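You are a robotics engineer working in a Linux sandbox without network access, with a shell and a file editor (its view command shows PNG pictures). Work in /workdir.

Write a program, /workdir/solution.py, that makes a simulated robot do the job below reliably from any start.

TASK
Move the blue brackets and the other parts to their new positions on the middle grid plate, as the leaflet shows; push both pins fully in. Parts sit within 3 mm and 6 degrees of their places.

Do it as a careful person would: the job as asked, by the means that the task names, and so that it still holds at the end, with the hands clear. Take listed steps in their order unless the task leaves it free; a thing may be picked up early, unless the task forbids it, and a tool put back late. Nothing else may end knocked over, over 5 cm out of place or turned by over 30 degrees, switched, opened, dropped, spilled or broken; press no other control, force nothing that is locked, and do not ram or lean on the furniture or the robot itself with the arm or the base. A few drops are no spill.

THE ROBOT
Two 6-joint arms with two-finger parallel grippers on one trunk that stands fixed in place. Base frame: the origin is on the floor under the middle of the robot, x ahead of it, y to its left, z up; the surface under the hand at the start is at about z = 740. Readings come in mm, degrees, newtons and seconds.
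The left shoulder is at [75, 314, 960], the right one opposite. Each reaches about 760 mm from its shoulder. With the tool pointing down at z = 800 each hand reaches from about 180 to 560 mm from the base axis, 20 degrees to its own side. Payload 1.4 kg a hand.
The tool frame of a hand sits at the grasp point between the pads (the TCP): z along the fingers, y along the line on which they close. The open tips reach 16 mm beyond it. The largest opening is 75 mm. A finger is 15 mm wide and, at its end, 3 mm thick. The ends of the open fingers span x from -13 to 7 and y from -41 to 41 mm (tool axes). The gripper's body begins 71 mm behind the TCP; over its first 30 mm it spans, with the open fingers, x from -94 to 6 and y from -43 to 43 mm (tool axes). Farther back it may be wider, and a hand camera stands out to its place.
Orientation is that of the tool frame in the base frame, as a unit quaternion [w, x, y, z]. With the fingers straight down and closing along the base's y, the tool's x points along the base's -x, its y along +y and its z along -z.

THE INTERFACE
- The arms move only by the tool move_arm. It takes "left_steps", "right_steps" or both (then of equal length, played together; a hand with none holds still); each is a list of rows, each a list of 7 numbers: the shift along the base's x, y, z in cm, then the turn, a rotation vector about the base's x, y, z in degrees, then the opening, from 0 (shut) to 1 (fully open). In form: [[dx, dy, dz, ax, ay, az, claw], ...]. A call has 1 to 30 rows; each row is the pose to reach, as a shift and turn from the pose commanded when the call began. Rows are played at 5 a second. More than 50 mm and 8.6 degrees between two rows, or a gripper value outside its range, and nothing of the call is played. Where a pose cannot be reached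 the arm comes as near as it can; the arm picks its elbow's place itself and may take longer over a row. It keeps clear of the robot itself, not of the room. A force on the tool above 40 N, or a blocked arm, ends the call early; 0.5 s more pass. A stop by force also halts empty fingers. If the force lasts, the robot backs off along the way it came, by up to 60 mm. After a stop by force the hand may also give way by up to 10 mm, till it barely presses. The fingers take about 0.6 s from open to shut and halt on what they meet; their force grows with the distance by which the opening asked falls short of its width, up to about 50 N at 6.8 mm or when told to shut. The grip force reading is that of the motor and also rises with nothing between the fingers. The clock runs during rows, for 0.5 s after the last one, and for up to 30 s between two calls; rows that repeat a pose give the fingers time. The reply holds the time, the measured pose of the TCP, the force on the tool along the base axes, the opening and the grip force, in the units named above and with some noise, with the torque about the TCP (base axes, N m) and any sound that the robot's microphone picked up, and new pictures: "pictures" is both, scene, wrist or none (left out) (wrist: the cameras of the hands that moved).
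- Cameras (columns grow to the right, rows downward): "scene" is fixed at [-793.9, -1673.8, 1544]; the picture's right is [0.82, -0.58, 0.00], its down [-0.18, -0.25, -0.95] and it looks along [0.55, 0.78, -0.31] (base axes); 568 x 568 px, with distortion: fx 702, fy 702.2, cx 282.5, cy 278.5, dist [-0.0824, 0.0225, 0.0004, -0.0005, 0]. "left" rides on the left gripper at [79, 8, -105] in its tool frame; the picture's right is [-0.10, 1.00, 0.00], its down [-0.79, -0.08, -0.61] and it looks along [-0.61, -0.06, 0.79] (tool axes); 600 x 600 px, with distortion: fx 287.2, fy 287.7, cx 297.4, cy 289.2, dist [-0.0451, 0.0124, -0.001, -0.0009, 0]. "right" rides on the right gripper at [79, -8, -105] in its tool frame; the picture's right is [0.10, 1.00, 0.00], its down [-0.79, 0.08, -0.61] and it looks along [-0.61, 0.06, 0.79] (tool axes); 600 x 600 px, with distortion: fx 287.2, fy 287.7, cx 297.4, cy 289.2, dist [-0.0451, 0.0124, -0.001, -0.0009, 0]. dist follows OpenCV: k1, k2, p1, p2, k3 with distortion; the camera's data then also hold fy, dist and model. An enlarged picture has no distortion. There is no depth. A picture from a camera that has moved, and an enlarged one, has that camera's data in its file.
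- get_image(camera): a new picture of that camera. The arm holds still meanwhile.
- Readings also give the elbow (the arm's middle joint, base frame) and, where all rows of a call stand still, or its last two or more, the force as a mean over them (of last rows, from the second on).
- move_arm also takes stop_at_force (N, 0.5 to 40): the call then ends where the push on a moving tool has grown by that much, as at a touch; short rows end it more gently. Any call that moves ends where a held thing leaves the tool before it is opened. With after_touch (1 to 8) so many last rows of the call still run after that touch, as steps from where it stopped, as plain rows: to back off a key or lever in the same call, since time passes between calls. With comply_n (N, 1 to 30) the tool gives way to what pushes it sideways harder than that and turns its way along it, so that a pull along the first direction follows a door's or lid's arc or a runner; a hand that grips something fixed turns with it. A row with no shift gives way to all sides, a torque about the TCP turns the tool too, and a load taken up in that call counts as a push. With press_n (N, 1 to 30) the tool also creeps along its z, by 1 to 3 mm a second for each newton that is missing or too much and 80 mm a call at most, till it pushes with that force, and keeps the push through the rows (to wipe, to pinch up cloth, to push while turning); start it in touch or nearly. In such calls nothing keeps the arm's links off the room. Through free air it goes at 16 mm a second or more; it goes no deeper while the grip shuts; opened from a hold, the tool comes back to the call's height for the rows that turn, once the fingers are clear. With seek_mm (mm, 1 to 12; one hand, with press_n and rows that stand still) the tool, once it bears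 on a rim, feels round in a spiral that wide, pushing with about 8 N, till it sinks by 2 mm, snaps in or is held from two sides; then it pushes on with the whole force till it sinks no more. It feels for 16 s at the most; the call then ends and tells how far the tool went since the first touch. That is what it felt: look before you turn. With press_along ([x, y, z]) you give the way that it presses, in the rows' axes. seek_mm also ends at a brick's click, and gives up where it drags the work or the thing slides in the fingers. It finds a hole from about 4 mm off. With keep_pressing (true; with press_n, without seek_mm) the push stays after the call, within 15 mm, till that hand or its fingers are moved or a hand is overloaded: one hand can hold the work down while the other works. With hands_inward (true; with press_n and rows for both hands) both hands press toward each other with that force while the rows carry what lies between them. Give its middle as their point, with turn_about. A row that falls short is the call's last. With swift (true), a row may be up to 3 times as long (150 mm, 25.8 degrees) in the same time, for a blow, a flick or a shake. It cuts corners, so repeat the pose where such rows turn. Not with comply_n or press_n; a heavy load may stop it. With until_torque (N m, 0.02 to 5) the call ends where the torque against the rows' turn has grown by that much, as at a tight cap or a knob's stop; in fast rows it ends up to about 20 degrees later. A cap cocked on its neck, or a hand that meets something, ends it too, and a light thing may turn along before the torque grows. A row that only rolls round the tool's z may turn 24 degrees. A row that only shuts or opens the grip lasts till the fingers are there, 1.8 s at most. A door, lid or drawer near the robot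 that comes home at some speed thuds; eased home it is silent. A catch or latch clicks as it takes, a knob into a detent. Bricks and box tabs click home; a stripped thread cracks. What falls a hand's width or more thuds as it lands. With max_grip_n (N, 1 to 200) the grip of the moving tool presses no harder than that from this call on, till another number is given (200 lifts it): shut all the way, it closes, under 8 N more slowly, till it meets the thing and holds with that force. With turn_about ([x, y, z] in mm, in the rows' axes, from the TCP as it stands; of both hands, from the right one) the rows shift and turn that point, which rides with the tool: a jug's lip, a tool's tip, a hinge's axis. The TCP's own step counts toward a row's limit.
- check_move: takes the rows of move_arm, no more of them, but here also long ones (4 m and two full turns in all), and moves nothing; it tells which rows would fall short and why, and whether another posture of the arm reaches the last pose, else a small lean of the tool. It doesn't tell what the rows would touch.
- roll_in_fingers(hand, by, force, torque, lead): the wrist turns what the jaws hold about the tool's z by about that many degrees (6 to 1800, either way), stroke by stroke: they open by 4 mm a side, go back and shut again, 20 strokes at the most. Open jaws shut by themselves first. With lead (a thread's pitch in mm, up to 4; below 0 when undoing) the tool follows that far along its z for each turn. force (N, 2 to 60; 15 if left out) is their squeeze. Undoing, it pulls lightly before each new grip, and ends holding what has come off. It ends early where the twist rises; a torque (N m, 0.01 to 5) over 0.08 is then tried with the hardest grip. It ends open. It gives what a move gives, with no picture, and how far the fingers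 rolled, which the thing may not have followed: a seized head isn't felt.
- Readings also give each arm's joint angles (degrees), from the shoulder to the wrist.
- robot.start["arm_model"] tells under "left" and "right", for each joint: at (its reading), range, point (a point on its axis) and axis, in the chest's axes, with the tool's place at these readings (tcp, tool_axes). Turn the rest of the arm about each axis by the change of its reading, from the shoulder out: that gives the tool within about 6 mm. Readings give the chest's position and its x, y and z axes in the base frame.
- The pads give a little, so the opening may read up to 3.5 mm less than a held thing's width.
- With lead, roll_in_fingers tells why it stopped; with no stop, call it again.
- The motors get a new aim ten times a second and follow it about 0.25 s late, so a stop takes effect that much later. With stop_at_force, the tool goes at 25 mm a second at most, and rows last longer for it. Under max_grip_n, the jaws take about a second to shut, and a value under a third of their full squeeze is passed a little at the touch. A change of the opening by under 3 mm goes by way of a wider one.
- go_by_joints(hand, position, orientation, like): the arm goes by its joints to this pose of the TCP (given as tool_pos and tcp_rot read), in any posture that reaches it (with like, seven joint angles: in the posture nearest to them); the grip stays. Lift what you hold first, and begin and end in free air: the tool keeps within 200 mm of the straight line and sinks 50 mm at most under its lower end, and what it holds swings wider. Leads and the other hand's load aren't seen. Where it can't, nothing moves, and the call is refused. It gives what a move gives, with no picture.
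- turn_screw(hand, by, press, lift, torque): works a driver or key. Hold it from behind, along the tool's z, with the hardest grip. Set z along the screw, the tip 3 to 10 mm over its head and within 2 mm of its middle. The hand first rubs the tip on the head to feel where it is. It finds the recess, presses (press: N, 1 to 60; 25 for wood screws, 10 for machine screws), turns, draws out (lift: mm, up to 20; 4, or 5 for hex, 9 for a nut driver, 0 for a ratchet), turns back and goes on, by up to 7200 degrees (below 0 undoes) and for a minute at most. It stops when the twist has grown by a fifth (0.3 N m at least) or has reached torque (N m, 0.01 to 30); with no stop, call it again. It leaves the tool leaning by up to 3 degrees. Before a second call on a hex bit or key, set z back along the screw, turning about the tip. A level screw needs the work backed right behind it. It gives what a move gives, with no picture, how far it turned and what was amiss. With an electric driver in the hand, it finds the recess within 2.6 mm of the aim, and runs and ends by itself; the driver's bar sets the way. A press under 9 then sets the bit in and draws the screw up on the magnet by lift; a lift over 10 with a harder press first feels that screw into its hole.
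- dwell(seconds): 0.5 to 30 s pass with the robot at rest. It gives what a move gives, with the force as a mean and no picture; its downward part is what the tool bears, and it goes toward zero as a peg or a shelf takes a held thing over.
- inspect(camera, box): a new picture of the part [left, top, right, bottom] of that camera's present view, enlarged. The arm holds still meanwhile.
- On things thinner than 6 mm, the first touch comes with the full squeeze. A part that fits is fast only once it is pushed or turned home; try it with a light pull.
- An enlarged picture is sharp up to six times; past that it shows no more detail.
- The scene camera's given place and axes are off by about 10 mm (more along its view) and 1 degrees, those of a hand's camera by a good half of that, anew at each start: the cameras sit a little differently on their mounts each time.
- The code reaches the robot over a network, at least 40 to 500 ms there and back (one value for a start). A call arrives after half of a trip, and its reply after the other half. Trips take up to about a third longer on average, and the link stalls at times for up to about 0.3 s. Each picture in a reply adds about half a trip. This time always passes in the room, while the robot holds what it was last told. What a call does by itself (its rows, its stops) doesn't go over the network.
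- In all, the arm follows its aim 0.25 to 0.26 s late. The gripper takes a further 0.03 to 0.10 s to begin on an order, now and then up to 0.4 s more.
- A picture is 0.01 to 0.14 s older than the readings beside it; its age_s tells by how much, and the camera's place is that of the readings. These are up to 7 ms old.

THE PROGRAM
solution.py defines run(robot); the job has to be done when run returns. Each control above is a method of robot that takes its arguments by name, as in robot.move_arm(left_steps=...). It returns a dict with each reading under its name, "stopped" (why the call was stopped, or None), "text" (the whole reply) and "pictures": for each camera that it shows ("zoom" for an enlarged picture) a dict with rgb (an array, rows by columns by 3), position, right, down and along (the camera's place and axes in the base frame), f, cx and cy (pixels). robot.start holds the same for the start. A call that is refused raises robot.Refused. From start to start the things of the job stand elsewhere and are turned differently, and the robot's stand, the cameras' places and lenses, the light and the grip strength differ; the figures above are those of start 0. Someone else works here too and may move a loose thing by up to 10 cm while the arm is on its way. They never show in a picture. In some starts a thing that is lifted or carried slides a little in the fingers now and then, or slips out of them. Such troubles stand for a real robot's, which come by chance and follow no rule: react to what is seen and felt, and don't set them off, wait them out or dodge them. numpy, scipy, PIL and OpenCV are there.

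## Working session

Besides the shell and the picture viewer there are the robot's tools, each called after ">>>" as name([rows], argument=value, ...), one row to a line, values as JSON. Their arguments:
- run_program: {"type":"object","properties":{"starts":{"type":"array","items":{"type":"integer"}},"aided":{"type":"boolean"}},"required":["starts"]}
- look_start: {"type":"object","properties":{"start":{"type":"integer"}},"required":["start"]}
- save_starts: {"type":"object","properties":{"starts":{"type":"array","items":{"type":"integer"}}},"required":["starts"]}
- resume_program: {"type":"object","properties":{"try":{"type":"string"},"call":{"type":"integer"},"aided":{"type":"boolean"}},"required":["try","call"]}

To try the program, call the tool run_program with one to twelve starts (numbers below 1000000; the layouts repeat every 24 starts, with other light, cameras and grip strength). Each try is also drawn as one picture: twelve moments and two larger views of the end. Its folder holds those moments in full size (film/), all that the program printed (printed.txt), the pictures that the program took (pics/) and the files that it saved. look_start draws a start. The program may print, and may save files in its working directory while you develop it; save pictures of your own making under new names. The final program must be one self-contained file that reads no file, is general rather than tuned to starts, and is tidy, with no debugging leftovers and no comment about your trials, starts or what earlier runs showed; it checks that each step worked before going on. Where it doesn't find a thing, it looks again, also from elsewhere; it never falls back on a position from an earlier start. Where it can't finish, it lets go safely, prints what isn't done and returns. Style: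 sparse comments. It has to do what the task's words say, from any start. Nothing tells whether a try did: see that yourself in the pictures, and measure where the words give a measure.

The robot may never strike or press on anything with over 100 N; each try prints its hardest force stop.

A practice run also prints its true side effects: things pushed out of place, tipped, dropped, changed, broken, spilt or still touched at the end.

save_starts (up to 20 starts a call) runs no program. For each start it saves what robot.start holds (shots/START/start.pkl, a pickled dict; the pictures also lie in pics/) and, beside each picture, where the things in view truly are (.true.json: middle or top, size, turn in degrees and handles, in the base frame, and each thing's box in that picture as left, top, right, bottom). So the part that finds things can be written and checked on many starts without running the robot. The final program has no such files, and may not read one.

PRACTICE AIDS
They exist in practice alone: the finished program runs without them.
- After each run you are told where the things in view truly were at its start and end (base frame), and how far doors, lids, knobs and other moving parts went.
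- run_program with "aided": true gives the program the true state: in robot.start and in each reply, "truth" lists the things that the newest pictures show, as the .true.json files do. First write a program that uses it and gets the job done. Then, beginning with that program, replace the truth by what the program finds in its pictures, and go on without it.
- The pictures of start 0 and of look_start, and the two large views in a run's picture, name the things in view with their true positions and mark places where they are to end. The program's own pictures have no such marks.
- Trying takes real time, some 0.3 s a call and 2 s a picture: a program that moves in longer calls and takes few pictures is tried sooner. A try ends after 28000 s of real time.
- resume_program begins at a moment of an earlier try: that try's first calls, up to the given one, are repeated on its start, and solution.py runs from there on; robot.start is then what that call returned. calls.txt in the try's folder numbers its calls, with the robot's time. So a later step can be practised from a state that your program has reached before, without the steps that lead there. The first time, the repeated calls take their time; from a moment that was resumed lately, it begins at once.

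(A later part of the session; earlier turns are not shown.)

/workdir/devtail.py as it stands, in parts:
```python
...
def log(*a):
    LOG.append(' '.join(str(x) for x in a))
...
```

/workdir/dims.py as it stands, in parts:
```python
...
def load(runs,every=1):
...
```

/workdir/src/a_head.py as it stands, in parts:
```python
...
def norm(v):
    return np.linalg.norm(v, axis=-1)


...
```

>>> run_program(starts=[2,3,4,5,6,7,8,9], aided=true)

```text
start 2: the program ran to its end; ended at 440 s after 183 calls; force stops 12, the hardest at 45 N; side effects: none; picture: runs/013_start2/film.png
truly, at the start (base frame, mm): fork bracket middle [485.0, 270.0, 774.0], turned -90.0 degrees; fork bracket middle [510.0, -165.0, 774.0], turned 0.0 degrees; fork bracket middle [610.0, 345.0, 774.0], turned 0.0 degrees; riser middle [635.0, -240.0, 765.0], turned -90.0 degrees; riser middle [610.0, 245.0, 765.0], turned 0.0 degrees; rest pillar middle [485.0, -265.0, 768.0], turned -90.0 degrees; rest pillar middle [535.0, -265.0, 768.0], turned -90.0 degrees; test strip middle [707.0, 442.0, 755.0], turned -32.0 degrees; drilled link middle [515.0, -364.0, 753.0], turned 24.0 degrees; clevis pin middle [485.0, 476.0, 764.0], turned -86.0 degrees; clevis pin middle [488.0, 428.0, 764.0], turned -86.0 degrees; pin cradle middle [488.0, 452.0, 751.0], turned -86.0 degrees
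truly, at the end (base frame, mm): fork bracket middle [545.0, -10.0, 794.0], turned -90.0 degrees; fork bracket middle [376.0, 26.0, 764.0], turned 68.0 degrees; fork bracket middle [545.0, 139.0, 794.0], turned -90.0 degrees; riser middle [545.0, 140.0, 765.0], turned -90.0 degrees; riser middle [545.0, -10.0, 765.0], turned -90.0 degrees; rest pillar middle [445.0, 15.0, 768.0], turned -45.0 degrees; rest pillar middle [445.0, 115.0, 768.0], turned -45.0 degrees; test strip middle [445.0, 64.0, 781.0], turned -90.0 degrees; drilled link middle [401.0, 11.0, 746.0], turned 91.0 degrees; clevis pin middle [485.0, 476.0, 764.0], turned -86.0 degrees; clevis pin middle [488.0, 428.0, 764.0], turned -86.0 degrees; pin cradle middle [488.0, 452.0, 751.0], turned -86.0 degrees
the link didn't go into its seat 89
the b3 didn't go into its seat 137

start 3: the program ran to its end; ended at 320 s after 117 calls; force stops 0; side effects: none; picture: runs/013_start3/film.png
truly, at the start (base frame, mm): fork bracket middle [485.0, 270.0, 774.0], turned -90.0 degrees; fork bracket middle [510.0, -165.0, 774.0], turned 0.0 degrees; fork bracket middle [610.0, 345.0, 774.0], turned 0.0 degrees; riser middle [635.0, -240.0, 765.0], turned -90.0 degrees; riser middle [610.0, 245.0, 765.0], turned 0.0 degrees; rest pillar middle [485.0, -265.0, 768.0], turned -90.0 degrees; rest pillar middle [535.0, -265.0, 768.0], turned -90.0 degrees; test strip middle [572.0, 494.0, 755.0], turned 4.0 degrees; drilled link middle [467.0, -405.0, 753.0], turned -11.0 degrees; clevis pin middle [445.0, 495.0, 764.0], turned -77.0 degrees; clevis pin middle [455.0, 448.0, 764.0], turned -77.0 degrees; pin cradle middle [451.0, 472.0, 751.0], turned -77.0 degrees; strip rest middle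 [572.0, 494.0, 746.0], turned 4.0 degrees
truly, at the end (base frame, mm): fork bracket middle [493.0, 270.0, 779.0], turned -107.0 degrees; fork bracket middle [470.0, -85.0, 774.0], turned 0.0 degrees; fork bracket middle [545.0, 140.0, 794.0], turned -90.0 degrees; riser middle [545.0, 140.0, 765.0], turned -90.0 degrees; riser middle [545.0, -10.0, 765.0], turned -90.0 degrees; rest pillar middle [445.0, 15.0, 768.0], turned -45.0 degrees; rest pillar middle [445.0, 115.0, 768.0], turned -45.0 degrees; test strip middle [569.0, 492.0, 755.0], turned 4.0 degrees; drilled link middle [467.0, -405.0, 753.0], turned -11.0 degrees; clevis pin middle [445.0, 495.0, 764.0], turned -77.0 degrees; clevis pin middle [455.0, 448.0, 764.0], turned -77.0 degrees; pin cradle middle [451.0, 472.0, 751.0], turned -77.0 degrees; strip rest middle [572.0, 494.0, 746.0], turned 4.0 degrees
the b1 slipped out of the fingers 58
the strip slipped out of the fingers 114

start 4: the program ran to its end; ended at 497 s after 205 calls; force stops 12, the hardest at 57 N; side effects: none; picture: runs/013_start4/film.png
truly, at the start (base frame, mm): fork bracket middle [485.0, 270.0, 774.0], turned -90.0 degrees; fork bracket middle [510.0, -165.0, 774.0], turned 0.0 degrees; fork bracket middle [610.0, 345.0, 774.0], turned 0.0 degrees; riser middle [635.0, -240.0, 765.0], turned -90.0 degrees; riser middle [610.0, 245.0, 765.0], turned 0.0 degrees; rest pillar middle [485.0, -265.0, 768.0], turned -90.0 degrees; rest pillar middle [535.0, -265.0, 768.0], turned -90.0 degrees; test strip middle [513.0, 480.0, 755.0], turned -18.0 degrees; drilled link middle [476.0, -362.0, 753.0], turned 1.0 degrees; clevis pin middle [355.0, 475.0, 764.0], turned -65.0 degrees; clevis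 pin middle [375.0, 432.0, 764.0], turned -65.0 degrees; pin cradle middle [366.0, 454.0, 751.0], turned -65.0 degrees; strip rest middle [513.0, 480.0, 746.0], turned -18.0 degrees
truly, at the end (base frame, mm): fork bracket middle [545.0, -11.0, 794.0], turned -90.0 degrees; fork bracket middle [501.0, 1.0, 774.0], turned -65.0 degrees; fork bracket middle [545.0, 140.0, 794.0], turned -90.0 degrees; riser middle [545.0, 140.0, 765.0], turned -90.0 degrees; riser middle [545.0, -10.0, 765.0], turned -90.0 degrees; rest pillar middle [444.0, 0.0, 770.0], turned 17.0 degrees; rest pillar middle [445.0, 115.0, 768.0], turned -44.0 degrees; test strip middle [445.0, 64.0, 782.0], turned -90.0 degrees; drilled link middle [423.0, 22.0, 766.0], turned 64.0 degrees; pin cradle middle [366.0, 454.0, 751.0], turned -65.0 degrees
the link didn't go into its seat 87
the b3 didn't go into its seat 137
the p1 didn't go into its seat 185

start 5: the program ran to its end; ended at 531 s after 223 calls; force stops 0; side effects: none; picture: runs/013_start5/film.png
truly, at the start (base frame, mm): fork bracket middle [485.0, 270.0, 774.0], turned -90.0 degrees; fork bracket middle [510.0, -165.0, 774.0], turned 0.0 degrees; fork bracket middle [610.0, 345.0, 774.0], turned 0.0 degrees; riser middle [635.0, -240.0, 765.0], turned -90.0 degrees; riser middle [610.0, 245.0, 765.0], turned 0.0 degrees; rest pillar middle [485.0, -265.0, 768.0], turned -90.0 degrees; rest pillar middle [535.0, -265.0, 768.0], turned -90.0 degrees; test strip middle [653.0, 468.0, 755.0], turned -34.0 degrees; drilled link middle [440.0, -402.0, 753.0], turned -25.0 degrees; clevis pin middle [451.0, 505.0, 764.0], turned -104.0 degrees; clevis pin middle [439.0, 458.0, 764.0], turned -104.0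 degrees; pin cradle middle [446.0, 481.0, 751.0], turned -104.0 degrees
truly, at the end (base frame, mm): fork bracket middle [546.0, -10.0, 794.0], turned -90.0 degrees; fork bracket middle [470.0, -85.0, 774.0], turned 0.0 degrees; fork bracket middle [546.0, 140.0, 794.0], turned -90.0 degrees; riser middle [545.0, 140.0, 765.0], turned -90.0 degrees; riser middle [545.0, -10.0, 765.0], turned -90.0 degrees; rest pillar middle [445.0, 15.0, 768.0], turned -45.0 degrees; rest pillar middle [445.0, 115.0, 768.0], turned -45.0 degrees; test strip middle [445.0, 65.0, 781.0], turned -90.0 degrees; drilled link middle [546.0, 64.0, 802.0], turned 90.0 degrees; clevis pin middle [543.0, 140.0, 801.0], turned -90.0 degrees; clevis pin middle [542.0, -11.0, 801.0], turned -90.0 degrees

start 6: the program ran to its end; ended at 496 s after 208 calls; force stops 0; side effects: none; picture: runs/013_start6/film.png
truly, at the start (base frame, mm): fork bracket middle [485.0, 270.0, 774.0], turned -90.0 degrees; fork bracket middle [510.0, -165.0, 774.0], turned 0.0 degrees; fork bracket middle [610.0, 345.0, 774.0], turned 0.0 degrees; riser middle [635.0, -240.0, 765.0], turned -90.0 degrees; riser middle [610.0, 245.0, 765.0], turned 0.0 degrees; rest pillar middle [485.0, -265.0, 768.0], turned -90.0 degrees; rest pillar middle [535.0, -265.0, 768.0], turned -90.0 degrees; test strip middle [615.0, 448.0, 755.0], turned -26.0 degrees; drilled link middle [476.0, -379.0, 753.0], turned 4.0 degrees; clevis pin middle [427.0, 407.0, 764.0], turned -100.0 degrees; clevis pin middle [419.0, 360.0, 764.0], turned -100.0 degrees; pin cradle middle [424.0, 383.0, 751.0], turned -100.0 degrees
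truly, at the end (base frame, mm): fork bracket middle [546.0, -10.0, 794.0], turned -90.0 degrees; fork bracket middle [470.0, -85.0, 774.0], turned 0.0 degrees; fork bracket middle [546.0, 140.0, 794.0], turned -90.0 degrees; riser middle [545.0, 140.0, 765.0], turned -90.0 degrees; riser middle [545.0, -10.0, 765.0], turned -90.0 degrees; rest pillar middle [445.0, 15.0, 768.0], turned -45.0 degrees; rest pillar middle [445.0, 115.0, 768.0], turned -45.0 degrees; test strip middle [445.0, 64.0, 781.0], turned -90.0 degrees; drilled link middle [546.0, 65.0, 802.0], turned 90.0 degrees; clevis pin middle [543.0, 140.0, 801.0], turned -90.0 degrees; clevis pin middle [543.0, -10.0, 801.0], turned -90.0 degrees; pin cradle middle [432.0, 380.0, 751.0], turned -93.0 degrees
the p1 didn't go into its seat 191

start 7: the program ran to its end; ended at 289 s after 118 calls; force stops 0; side effects: none; picture: runs/013_start7/film.png
truly, at the start (base frame, mm): fork bracket middle [485.0, 270.0, 774.0], turned -90.0 degrees; fork bracket middle [510.0, -165.0, 774.0], turned 0.0 degrees; fork bracket middle [610.0, 345.0, 774.0], turned 0.0 degrees; riser middle [635.0, -240.0, 765.0], turned -90.0 degrees; riser middle [610.0, 245.0, 765.0], turned 0.0 degrees; rest pillar middle [485.0, -265.0, 768.0], turned -90.0 degrees; rest pillar middle [535.0, -265.0, 768.0], turned -90.0 degrees; test strip middle [646.0, 465.0, 755.0], turned -8.0 degrees; drilled link middle [462.0, -402.0, 753.0], turned -8.0 degrees; clevis pin middle [464.0, 498.0, 764.0], turned -103.0 degrees; clevis pin middle [453.0, 451.0, 764.0], turned -103.0 degrees; pin cradle middle [460.0, 474.0, 751.0], turned -103.0 degrees
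truly, at the end (base frame, mm): fork bracket middle [545.0, -10.0, 774.0], turned -90.0 degrees; fork bracket middle [470.0, -85.0, 774.0], turned 0.0 degrees; fork bracket middle [545.0, 140.0, 794.0], turned -90.0 degrees; riser middle [545.0, 140.0, 765.0], turned -90.0 degrees; riser middle [611.0, 239.0, 771.0], turned 0.0 degrees; rest pillar middle [445.0, 15.0, 768.0], turned -60.0 degrees; rest pillar middle [445.0, 115.0, 768.0], turned -45.0 degrees; test strip middle [445.0, 65.0, 781.0], turned -90.0 degrees; drilled link middle [462.0, -402.0, 753.0], turned -8.0 degrees; clevis pin middle [464.0, 498.0, 764.0], turned -103.0 degrees; clevis pin middle [453.0, 451.0, 764.0], turned -103.0 degrees; pin cradle middle [460.0, 474.0, 751.0], turned -103.0 degrees
the yel slipped out of the fingers 13

start 8: the program ran to its end; ended at 581 s after 252 calls; force stops 24, the hardest at 62 N; side effects: none; picture: runs/013_start8/film.png
truly, at the start (base frame, mm): fork bracket middle [485.0, 270.0, 774.0], turned -90.0 degrees; fork bracket middle [510.0, -165.0, 774.0], turned 0.0 degrees; fork bracket middle [610.0, 345.0, 774.0], turned 0.0 degrees; riser middle [635.0, -240.0, 765.0], turned -90.0 degrees; riser middle [610.0, 245.0, 765.0], turned 0.0 degrees; rest pillar middle [485.0, -265.0, 768.0], turned -90.0 degrees; rest pillar middle [535.0, -265.0, 768.0], turned -90.0 degrees; test strip middle [499.0, 451.0, 755.0], turned 18.0 degrees; drilled link middle [466.0, -365.0, 753.0], turned 28.0 degrees; clevis pin middle [387.0, 356.0, 764.0], turned -62.0 degrees; clevis pin middle [409.0, 313.0, 764.0], turned -62.0 degrees; pin cradle middle [399.0, 335.0, 751.0], turned -62.0 degrees; strip rest middle [499.0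, 451.0, 746.0], turned 18.0 degrees
truly, at the end (base frame, mm): fork bracket middle [545.0, -10.0, 794.0], turned -90.0 degrees; fork bracket middle [442.0, -95.0, 786.0], turned 19.0 degrees; fork bracket middle [545.0, 140.0, 794.0], turned -90.0 degrees; riser middle [545.0, 140.0, 765.0], turned -90.0 degrees; riser middle [545.0, -10.0, 765.0], turned -90.0 degrees; rest pillar middle [453.0, -9.0, 780.0], turned -11.0 degrees; rest pillar middle [424.0, 130.0, 770.0], turned -148.0 degrees; test strip middle [387.0, 51.0, 743.0], turned -95.0 degrees; drilled link middle [448.0, -42.0, 766.0], turned 83.0 degrees; clevis pin middle [387.0, 356.0, 764.0], turned -62.0 degrees; clevis pin middle [409.0, 313.0, 764.0], turned -62.0 degrees; pin cradle middle [399.0, 335.0, 751.0], turned -62.0 degrees; strip rest middle [499.0, 451.0, 746.0], turned 18.0 degrees
the link didn't go into its seat 87
the b3 didn't go into its seat 134
the p1 didn't go into its seat 196
the strip didn't go into its seat 249

start 9: the program ran to its end; ended at 581 s after 211 calls; force stops 0; side effects: none; picture: runs/013_start9/film.png
truly, at the start (base frame, mm): fork bracket middle [485.0, 270.0, 774.0], turned -90.0 degrees; fork bracket middle [510.0, -165.0, 774.0], turned 0.0 degrees; fork bracket middle [610.0, 345.0, 774.0], turned 0.0 degrees; riser middle [635.0, -240.0, 765.0], turned -90.0 degrees; riser middle [610.0, 245.0, 765.0], turned 0.0 degrees; rest pillar middle [485.0, -265.0, 768.0], turned -90.0 degrees; rest pillar middle [535.0, -265.0, 768.0], turned -90.0 degrees; test strip middle [506.0, 466.0, 755.0], turned 18.0 degrees; drilled link middle [591.0, -376.0, 753.0], turned 21.0 degrees; clevis pin middle [344.0, 432.0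, 764.0], turned -60.0 degrees; clevis pin middle [368.0, 391.0, 764.0], turned -60.0 degrees; pin cradle middle [357.0, 412.0, 751.0], turned -60.0 degrees; strip rest middle [506.0, 466.0, 746.0], turned 18.0 degrees
truly, at the end (base frame, mm): fork bracket middle [546.0, -10.0, 794.0], turned -90.0 degrees; fork bracket middle [470.0, -85.0, 774.0], turned 0.0 degrees; fork bracket middle [546.0, 140.0, 794.0], turned -90.0 degrees; riser middle [545.0, 140.0, 765.0], turned -90.0 degrees; riser middle [545.0, -10.0, 765.0], turned -90.0 degrees; rest pillar middle [445.0, 15.0, 768.0], turned -45.0 degrees; rest pillar middle [445.0, 115.0, 768.0], turned -45.0 degrees; test strip middle [445.0, 65.0, 781.0], turned -90.0 degrees; drilled link middle [546.0, 65.0, 802.0], turned 90.0 degrees; clevis pin middle [543.0, 140.0, 801.0], turned -90.0 degrees; clevis pin middle [543.0, -10.0, 801.0], turned -90.0 degrees; pin cradle middle [370.0, 424.0, 751.0], turned -47.0 degrees; strip rest middle [506.0, 466.0, 746.0], turned 18.0 degrees
```

```bash
cd /workdir && for s in 2 3 4 5 6 7 8 9; do echo "== $s"; grep -e TROUBLE -e TRUTH -e 'pin at' -e pushed runs/013_start$s/log.txt | cut -c1-170 | head -12; done; sed -n '/^link/,/TROUBLE/p' runs/013_start2/log.txt | cut -c1-150 | head -60
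```

```text
== 2
TROUBLE the link didn't go into its seat
TRUTH [([470.0, 0.0, 773.0], 90.0, 0)]
TROUBLE the b3 didn't go into its seat
TRUTH [([545.0, -10.0, 794.0], -90.0, 0), ([461.0, -90.0, 793.0], -2.0, 26), ([545.0, 139.0, 794.0], -90.0, 0)]
== 3
TROUBLE the b1 slipped out of the fingers
TRUTH [([493.0, 270.0, 779.0], -107.0, 43), ([510.0, -165.0, 774.0], 0.0, 0), ([610.0, 345.0, 774.0], 0.0, 0)]
TROUBLE the strip slipped out of the fingers
TRUTH [([569.0, 492.0, 755.0], 4.0, 0), ([572.0, 494.0, 746.0], 4.0, 0)]
== 4
TROUBLE the link didn't go into its seat
TRUTH [([471.0, -2.0, 773.0], 91.0, 0)]
TROUBLE the b3 didn't go into its seat
TRUTH [([545.0, -11.0, 794.0], -90.0, 0), ([487.0, -90.0, 792.0], 11.0, 34), ([545.0, 140.0, 794.0], -90.0, 0)]
TROUBLE the p1 didn't go into its seat
TRUTH [([444.0, 1.0, 770.0], 17.0, 90), ([445.0, 115.0, 768.0], -44.0, 0)]
== 5
   pushed [ 1.  -0.5 -0.4  0.4  1.6 -0.6] lag [ 5.   0.8 -0.7] [-6.1  2.7  3.8]
   pushed [ 0.7 -0.4 -1.6  0.3  1.2 -0.6] lag [9.9 0.5 0.9] [-6.6 -1.6  8.9]
   pin at 0.96 [ 0.4 -0.7 -0.4 -0.   0.   0.2]
   pushed [-0.8  0.1 -1.6  0.3  2.1 -0.1] lag [7.3 0.5 1.4] [-8.   0.6  6.6]
   pushed [-0.6  0.  -1.9  0.5  2.  -0.5] lag [13.6 -0.2  3.7] [-11.1  -0.1  12.9]
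   pin at 1.0 [ 0.2 -0.2 -0.7  0.   0.   0. ]
== 6
   pushed [ 1.4  0.3 -1.1  0.4  1.2 -0.3] lag [ 5.3 -0.4 -0.1] [-6.   2.8  3.1]
   pushed [ 2.3  0.4 -0.8  0.6  1.1 -0.7] lag [ 8.7 -1.1  0.7] [-7.2  1.4  6.3]
   pin at 1.0 [ 0.2  0.  -0.5 -0.   0.   0. ]
   pushed [ 0.1 -0.  -1.7  0.6  2.2 -0.4] lag [ 6.7 -0.9  0.5] [-8.1  0.7  4.8]
   pushed [-0.4  0.2 -2.8  0.3  2.  -0.7] lag [12.9 -1.5  3.4] [-10.3  -0.3  10.3]
   pin at 1.0 [-0.1 -0.  -0.6 -0.  -0.  -0.1]
TROUBLE the p1 didn't go into its seat
TRUTH [([445.0, 15.0, 768.0], -45.0, 0), ([445.0, 115.0, 768.0], -45.0, 0)]
== 7
TROUBLE the yel slipped out of the fingers
TRUTH [([635.0, -240.0, 765.0], -90.0, 0), ([611.0, 239.0, 771.0], 0.0, 30)]
== 8
TROUBLE the link didn't go into its seat
TRUTH [([471.0, 0.0, 773.0], 90.0, 0)]
TROUBLE the b3 didn't go into its seat
TRUTH [([545.0, -10.0, 794.0], -90.0, 0), ([457.0, -65.0, 786.0], 9.0, 0), ([545.0, 140.0, 794.0], -90.0, 0)]
TROUBLE the p1 didn't go into its seat
TRUTH [([442.0, 13.0, 780.0], -15.0, 0), ([445.0, 115.0, 768.0], -45.0, 0)]
TROUBLE the strip didn't go into its seat
TRUTH [([387.0, 51.0, 743.0], -95.0, 0), ([499.0, 451.0, 746.0], 18.0, 0)]
== 9
   pushed [ 1.6  1.6  0.1  0.4  1.2 -0.1] lag [ 5.2 -0.3 -0.5] [-5.   2.7  1.5]
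   pushed [ 2.4  1.1 -0.2  0.6  1.1 -0.4] lag [ 8.8 -1.7 -0. ] [-3.9 -1.2  7.3]
   pin at 0.98 [ 0.4  0.3 -0.6  0.   0.  -0.1]
   pushed [-0.5  0.2 -1.2  0.8  2.2 -0.4] lag [ 8.5 -0.6  2. ] [-8.1  2.2  5.8]
   pushed [-0.7  0.3 -1.9  0.4  1.9 -0.6] lag [14.9 -1.2  4. ] [-9.4 -0.4 12.3]
   pin at 1.0 [ 0.2  0.2 -0.6  0.   0.  -0. ]
link right 0.5 lean 20 tilt 0 [470.   0. 760.] call 69
   look right 237 0.94 1 [ 1.1  0.3  0.8  0.5 -0.2 -0.1]
   loose 249 0.97 [ 0.1  0.6 -0.4  0.7 -0.   0.1]
   [shot 38]
   at grasp [ 0.7  0.6 -0.1  0.2 -0.2  0.3] [-2.9  0.4  0.1]
   look right 175 0.9 1 [ 0.9  0.5  0.9  0.1 -0.1 -0. ]
   shut [ 1.5  1.1  0.2  0.2 -0.3  0.2] [-0.7  0.2  1.7] 11.8
   held link 155 0.99 [-0.   0.6 -0.2 -0.1 -0.1 -0.1] w 11.8 F [-0.7  0.2  1.7]
   [shot 39]
   lifted [-0.3  0.6 15.2  0.2  0.2  0.2] [ 0.  -0.1 -2.1] 11.8 None
   look right 336 0.95 1 [ 0.2 -1.8 -1.1 -0.5  0.1  0. ]
   held link 157 0.92 [-0.6 -0.2  0.3 -0.2  1.1  0.1] w 11.8 F [ 1.8  2.3 -0.7]
   [shot 40]
   off [ 0.1 -4.4 40.8 -2.4  0.3 -0.3] None lag [ 1.   1.  -0.4]
   look right 340 0.94 1 [ 0.1 -0.1  0.5 -0.  -0.   0. ]
   held link 159 0.93 [ 0.1 -0.1  0.2 -0.3  0.2  0.1] w 11.8 F [-3.4 -1.1 -1.1]
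   [shot 41]
   off [-0.8  1.5 29.7 -0.2  0.4  0.4] None lag [0.4 1.2 0.7]
   look right 337 0.95 1 [ 0.1 -0.7 -0.9 -0.1  0.   0. ]
   held link 159 0.92 [-0.1 -0.  -0.1  0.   0.   0. ] w 11.8 F [-0.7  0.2 -2.6]
   [shot 42]
   off [-1.2 -0.7 27.4  0.   0.2  0.1] None lag [1.5 1.4 3.5]
   look right 339 0.96 1 [ 0.1 -0.1 -0.  -0.  -0.   0.1]
   held link 160 0.94 [ 0.  -0.   0.  -0.1  0.1  0. ] w 11.8 F [-1.5 -1.  -0.5]
   [shot 43]
   off [ 0.   0.1 28.   0.1  0.1  0.1] None lag [1.7 1.6 0.2]
   look right 340 0.96 1 [ 0.1 -0.1  0.   0.  -0.  -0. ]
   held link 163 0.91 [ 0.9  0.  -0.2  0.3 -0.4 -0. ] w 11.8 F [-0.2  0.6 -0.2]
   [shot 44]
   off [ 1.  -0.2 20.5  0.6 -0.5  0. ] None lag [ 0.9  1.1 -1.1]
   look right 320 0.96 1 [ 0.  -0.5 -0.4 -0.1  0.  -0. ]
   held link 163 0.94 [ 0.1  0.2  0.1 -0.2  0.3 -0.1] w 11.8 F [ 1.4  1.4 -0.5]
   [shot 45]
   off [ 0.6 -1.5 10.8 -0.1 -0.  -0.2] None lag [ 1.3  0.8 -0. ]
   look right 317 0.97 1 [ 0.7 -0.5 -0.1 -0.  -0.1 -0. ]
   held link 160 0.92 [ 0.1  0.1  0.2 -0.   0.  -0. ] w 11.8 F [-0.4 -0.7  1.3]
   [shot 46]
   off [ 0.8 -0.9  3.2 -0.1 -0.1 -0.2] None lag [ 1.2  1.3 -1.3]
   look right 304 0.96 1 [-0.4  0.6  0.6  0.   0.   0.1]
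   held link 162 0.91 [ 0.1  0.1  0.3 -0.4  0.8 -0.1] w 11.8 F [-3.1 -2.1  3.9]
   [shot 47]
   off [-0.2 -0.4 -0.2 -1.   0.5  0.1] None lag [ 0.8  2.  -3.7]
   look right 301 0.97 1 [ 0.2  0.2  1.2  0.  -0.1  0. ]
   held link 164 0.96 [ 0.1  0.1  0.3 -0.5  0.9  0.1] w 11.8 F [ 2.   1.5 10.1]
   [shot 48]
   off [-0.3 -0.5 -0.8 -1.5  0.4  0.1] None lag [ 0.4  2.7 -5.8]
   look right 302 0.96 1 [ 1.1 -1.5  0.9 -0.1 -0.1 -0.2]
   held link 165 0.97 [-0.1 -0.  -0.1  0.2  1.6 -0.2] w 11.8 F [ 0.6 -0.6 12.8]
   [shot 49]
   off [-0.2 -0.3 -0.9 -1.2 -0.1  0. ] None lag [ 0.8  2.4 -7.1]
   look right 338 0.96 1 [-0.2 -1.1 -1.9 -0.2  0.1 -0. ]
   left at 0.96 [-0.9 -1.8 -4.7 -4.6  0.9  0.4]
TROUBLE the link didn't go into its seat
```

```bash
cd /workdir && for s in 3 7; do echo "== $s"; grep -B7 -A1 TROUBLE runs/013_start$s/log.txt | grep -v -e shot -e look | cut -c1-170; done; python3 - <<'E'
import pickle,re,glob,numpy as np
for f,idx in (('013_start3',(57,58,113,114)),('013_start7',(12,13)),('012_start1',(54,55))):
    C=pickle.load(open(f'runs/{f}/calls.pkl','rb'))
    for i in idx:
        n,kw,r,p=C[i-1];print(f,i,r['t'],r['left_tool_pos'],r['left_gripper_width'],r['left_finger_force'],len(kw['left_steps']),r['stopped'],'|',[l for l in r['text'].split('\n') if ':' not in l[:28]][:3])
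    print(np.round(np.array(C[idx[1]-1][1]['left_steps'])[:8,:3],1).tolist())
print('slides')
for f in sorted(glob.glob('runs/01[23]_start*/log.txt')):
    prev=''
    for l in open(f):
        m=re.match(r'\s+held (\S+) (\d+) (\S+) \[(.*?)\]',l)
        if m:
            d=np.array(m[4].split(),float)
            if prev=='lifted' and (np.linalg.norm(d[:3])>1.5 or np.linalg.norm(d[3:])>2.5) and m[1]!='red': print(f[5:16],l.strip()[:70])
            prev=''
        if 'lifted' in l: prev='lifted'
E
```

```text
== 3
   at grasp [-0.3  0.1 -0.5 -0.1  0.3 -0.1] [-3.2 -0.4  0.4]
   shut [-0.3 -0.4 -1.5 -0.2  0.1 -0.1] [2.2 0.7 1.2] 27.9
   held b1 136 0.96 [-0.1 -0.2 -0.1  0.1 -0.   0.3] w 27.9 F [2.2 0.7 1.2]
   lifted [-1.1 -0.4 16.  -0.2  0.1 -0.1] [ 1.5  0.1 -1.6] 27.9 None
   !! call 58 stopped in row 9 (left hand): the held thing left the tool; the commanded pose is now the measured one | 
TROUBLE the b1 slipped out of the fingers
--
   at grasp [ 1.2 -0.3  0.2  0.  -0.2  0. ] [-3.1 -1.4 -0.8]
   shut [ 2.5 -0.2  1.8  0.  -0.4  0. ] [-2.2 -1.4  0.4] 48.7
   held strip 232 0.98 [-0.  -0.2 -0.1  0.  -0.   0. ] w 48.7 F [-2.2 -1.4  0.4]
   !! call 114 stopped in row 7 (left hand): the held thing left the tool; the commanded pose is now the measured one | 
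   lifted [-0.5 -1.4 15.9 -0.2  0.3 -0. ] [ 0.7 -0.2 -0.2] 0.0 stopped in row 7 (left hand): the held thing left the tool; the commanded pose is now the measured one
TROUBLE the strip slipped out of the fingers
== 7
   at grasp [-0.   1.  -1.1  0.   0.   0.3] [ 2.3 -0.3 -0.1]
   shut [ 0.3 -0.3 -1.4 -0.2  0.1  0.4] [ 0.3 -0.1 -0.2] 27.8
   held yel 66 1.0 [-0.4 -0.2 -0.2  0.1  0.4 -0.4] w 27.8 F [ 0.3 -0.1 -0.2]
   lifted [-1.7  0.5 15.  -0.   1.   0.5] [-0.2  0.5 -2.7] 27.8 None
   !! call 13 stopped in row 9 (left hand): the held thing left the tool; the commanded pose is now the measured one | 
TROUBLE the yel slipped out of the fingers
013_start3 57 153.6 [483.5, 276.6, 797.3] 27.9 54.6 6 None | ["left joints allow a turn about the tool's z of: [10.0, -230.0]"]
013_start3 58 156.2 [508.2, 235.8, 841.9] 0.2 40.2 20 stopped in row 9 (left hand): the held thing left the tool; the commanded pose is now the measured one | ["left joints allow a turn about the tool's z of: [20.0, -220.0]", 'stopped in row 9 (left hand): the held thing left the tool; the commanded pose is now the measured one']
013_start3 113 308.2 [571.7, 496.6, 764.1] 48.7 53.9 5 None | ["left joints allow a turn about the tool's z of: [100.0, -130.0]"]
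013_start3 114 311.7 [568.9, 495.5, 779.0] 0.0 39.0 7 stopped in row 7 (left hand): the held thing left the tool; the commanded pose is now the measured one | ["left joints allow a turn about the tool's z of: [100.0, -130.0]", 'stopped in row 7 (left hand): the held thing left the tool; the commanded pose is now the measured one']
[[0.0, 0.0, 1.1], [0.0, 0.0, 3.4], [-0.0, -0.0, 4.5], [0.2, -0.3, 4.5], [0.7, -1.0, 4.4], [1.5, -2.3, 4.3], [2.5, -4.2, 4.2], [3.6, -6.5, 4.1]]
013_start7 12 29.7 [593.4, 245.5, 786.7] 27.8 60.1 6 None | ["left joints allow a turn about the tool's z of: [120.0, -110.0]"]
013_start7 13 32.1 [598.2, 229.0, 833.2] 0.2 42.6 29 stopped in row 9 (left hand): the held thing left the tool; the commanded pose is now the measured one | ["left joints allow a turn about the tool's z of: [120.0, -120.0]", 'stopped in row 9 (left hand): the held thing left the tool; the commanded pose is now the measured one']
[[0.0, -0.0, 1.1], [0.1, -0.0, 3.4], [0.0, -0.0, 4.5], [0.0, -0.1, 4.5], [0.0, -0.5, 4.4], [0.1, -1.1, 4.3], [0.1, -1.9, 4.2], [0.2, -2.9, 4.1]]
012_start1 54 138.3 [485.9, 275.0, 799.5] 28.1 53.9 7 None | ["left joints allow a turn about the tool's z of: [10.0, -230.0]"]
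012_start1 55 141.8 [549.7, 76.5, 843.8] 0.0 41.8 20 stopped in row 14 (left hand): the held thing left the tool; the commanded pose is now the measured one | ["left joints allow a turn about the tool's z of: [40.0, -50.0]", 'stopped in row 14 (left hand): the held thing left the tool; the commanded pose is now the measured one']
[[0.0, 0.0, 1.1], [0.0, 0.0, 3.4], [0.0, 0.0, 4.5], [0.2, -0.3, 4.5], [0.7, -1.0, 4.4], [1.6, -2.3, 4.3], [2.6, -4.1, 4.3], [3.7, -6.5, 4.2]]
slides
013_start2/ held p1 49 0.96 [-0.   0.2  0.4  0.5  2.8 -0.1] w 18.6 F [-2.5 -3.4 -0
013_start3/ held b2 193 0.97 [-0.4 -0.   3.5  0.1 -2.7  0.3] w 27.9 F [-0.8  0.5 -
013_start4/ held link 171 0.94 [-1.1  0.8  1.6 -2.2 -1.   1.1] w 11.9 F [-0.7  0.2
013_start5/ held link 173 0.92 [-0.9  0.4  2.1 -2.8 -1.2  1.3] w 12.2 F [-2.2 -1.2
013_start6/ held pin1 33 0.91 [-1.8  0.6  1.   0.5  1.1  0.9] w 14.9 F [-0.5  0.6 
013_start8/ held b3 196 0.99 [-0.6  0.   1.4 -0.  -0.3 -0.1] w 27.8 F [-3.1 -1.9 -
013_start9/ held b2 210 0.95 [ 0.6 -0.1  1.2  0.3  3.8  0.1] w 27.7 F [0.  0.5 0.2
013_start9/ held pin-1 31 0.81 [-1.5 -0.3 -0.8 -0.2  1.  -0.3] w 14.8 F [-1.5  0.5
013_start9/ held strip 228 0.96 [ 1.5 -0.   5.9 -0.2 -1.8  0.2] w 49.4 F [ 0.3 -0.
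```

```bash
cd /workdir && python3 - <<'E'
import cv2,numpy as np,pickle,glob
ims=[]
for f in ['runs/013_start3/drop*.pkl','runs/013_start7/drop*.pkl']:
  for g in sorted(glob.glob(f)):
    n,r,vT,aT=pickle.load(open(g,'rb'));h=list(r['pictures'])[0]
    im=np.asarray(r['pictures'][h]['rgb'])[::-1,::-1,::-1];ims.append(im);print(g,n)
cv2.imwrite('/workdir/pics/a.png',np.hstack(ims))
E
```

```text
runs/013_start3/drop116.pkl strip
runs/013_start3/drop60.pkl b1
runs/013_start7/drop15.pkl yel
```

View /workdir/pics/a.png

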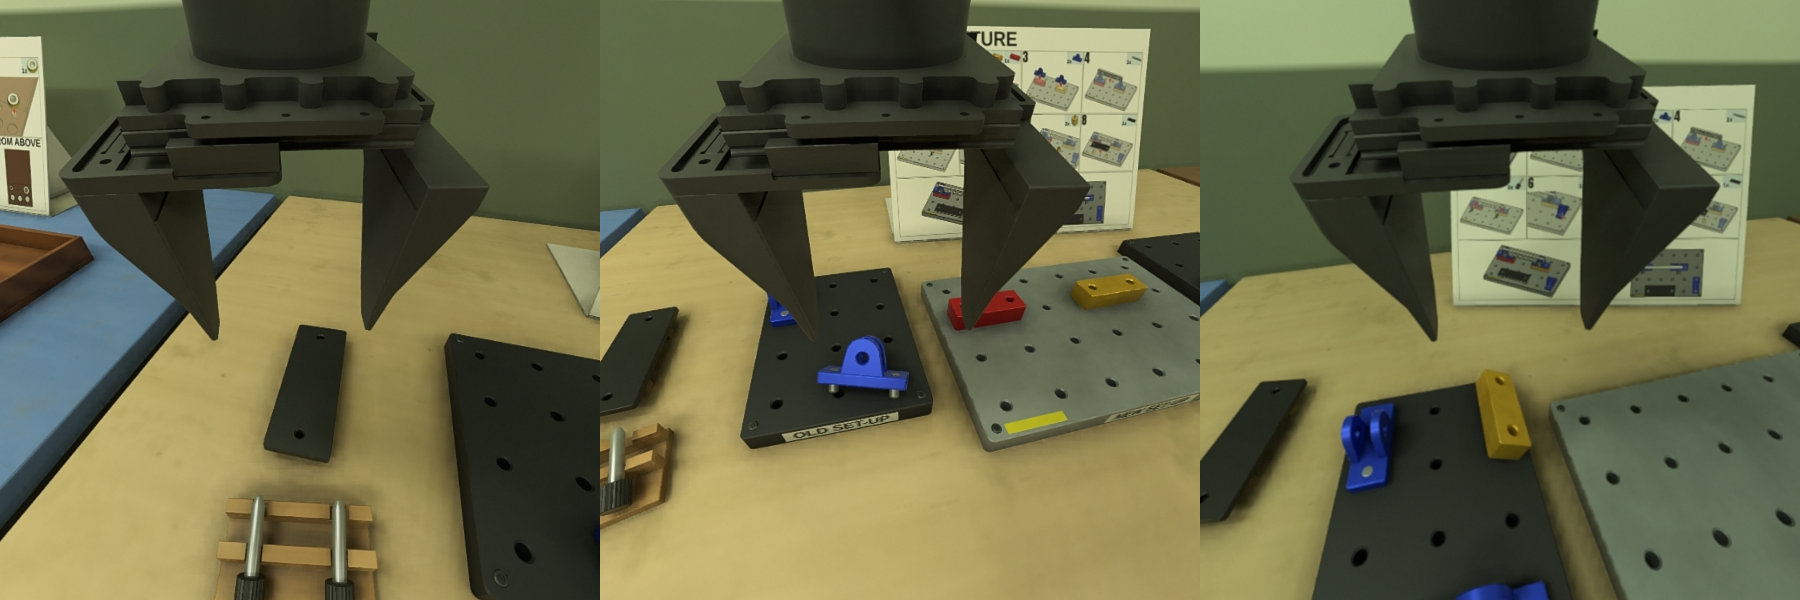

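```bash
cd /workdir && python3 - <<'E'
import pickle,glob,numpy as np
for f in ('012_start0','013_start5','013_start6','013_start9'):
    C=pickle.load(open(f'runs/{f}/calls.pkl','rb'));last=None
    for i,(n,kw,r,p) in enumerate(C,1):
        T=r.get('truth') or []
        T=T['things'] if isinstance(T,dict) else T
        for t in T:
            if t['name']=='pin cradle':
                cur=(t['centre'][:2],t['yaw'])
                if cur!=last: print(f,i,cur,r.get('left_tool_pos'),r.get('left_gripper_width'))
                last=cur
E
grep -A12 '^pin-1' runs/013_start9/log.txt | grep -v shot | cut -c1-120
```

```text
012_start0 1 ([486.0, 444.0], -102.0) [230.0, 498.3, 960.3] 75.0
012_start0 105 ([487.0, 444.0], -102.0) [453.8, 424.6, 758.5] 33.9
012_start0 108 ([487.0, 445.0], -99.0) [454.7, 425.8, 758.7] 14.9
012_start0 109 ([487.0, 443.0], -99.0) [449.7, 424.5, 775.5] 14.8
012_start0 123 ([487.0, 443.0], -100.0) [461.5, 466.9, 760.2] 33.3
012_start0 125 ([488.0, 443.0], -100.0) [461.5, 468.0, 760.3] 33.5
012_start0 126 ([488.0, 442.0], -109.0) [462.1, 468.6, 760.0] 14.5
013_start5 1 ([446.0, 481.0], -104.0) [227.2, 495.7, 990.8] 74.9
013_start5 120 ([449.0, 481.0], -104.0) [410.1, 476.4, 774.6] 33.8
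013_start5 124 ([447.0, 478.0], -104.0) [401.9, 473.3, 789.2] 14.7
013_start5 149 ([447.0, 478.0], -105.0) [421.2, 520.9, 773.1] 34.5
013_start5 151 ([451.0, 479.0], -102.0) [423.8, 522.4, 773.6] 14.5
013_start5 152 ([450.0, 477.0], -101.0) [418.2, 520.2, 787.1] 14.5
013_start6 1 ([424.0, 383.0], -100.0) [230.9, 492.7, 992.6] 74.9
013_start6 111 ([425.0, 383.0], -100.0) [391.8, 367.4, 764.3] 33.8
013_start6 114 ([425.0, 382.0], -100.0) [392.3, 367.0, 764.2] 14.6
013_start6 137 ([426.0, 382.0], -100.0) [401.5, 412.1, 763.8] 33.4
013_start6 138 ([433.0, 382.0], -94.0) [404.9, 414.0, 764.5] 14.9
013_start6 139 ([432.0, 380.0], -93.0) [398.9, 411.5, 778.2] 14.9
013_start9 1 ([357.0, 412.0], -60.0) [230.9, 497.5, 959.9] 75.0
013_start9 110 ([358.0, 412.0], -60.0) [344.1, 378.5, 762.0] 33.7
013_start9 112 ([360.0, 415.0], -53.0) [345.5, 378.5, 761.7] 14.8
013_start9 136 ([360.0, 416.0], -54.0) [317.0, 420.5, 761.6] 34.1
013_start9 137 ([361.0, 416.0], -54.0) [318.6, 420.7, 761.0] 34.1
013_start9 138 ([363.0, 417.0], -54.0) [319.5, 422.1, 760.8] 34.1
013_start9 139 ([370.0, 426.0], -47.0) [321.8, 424.9, 761.0] 14.4
013_start9 140 ([370.0, 424.0], -47.0) [315.1, 418.7, 775.9] 14.4
pin-1 left 0.8 lean 25 tilt 0 [531. -10. 802.] call 105
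   look left 86 0.95 1 [-0.6 -1.4 -0.2 -0.3 -0.1 -0.3]
   loose 84 0.98 [-1.5 -0.2 -0.3  0.5 -1.1  0.4]
   at grasp [ 1.7  0.7  0.9  0.2 -0.7  0.2] [-0.8 -1.   5.1]
   look left 82 0.93 1 [-0.3  0.2  0.  -0.  -0.1  0. ]
   shut [ 2.8  1.5  1.   0.2 -0.9  0.2] [-1.8 -0.5  4. ] 14.8
   held pin-1 35 0.86 [ 0.8  0.7 -1.6 -0.7 -3.2 -0.6] w 14.8 F [-1.8 -0.5  4. ]
   lifted [-2.6 -0.6 17.2 -0.4  0.5  0. ] [-0.3  0.5 -2.5] 14.8 None
   look left 491 0.98 1 [-0.1  1.5 -1.7  0.5  0.  -0.2]
   held pin-1 31 0.81 [-1.5 -0.3 -0.8 -0.2  1.  -0.3] w 14.8 F [-1.5  0.5  0.3]
```

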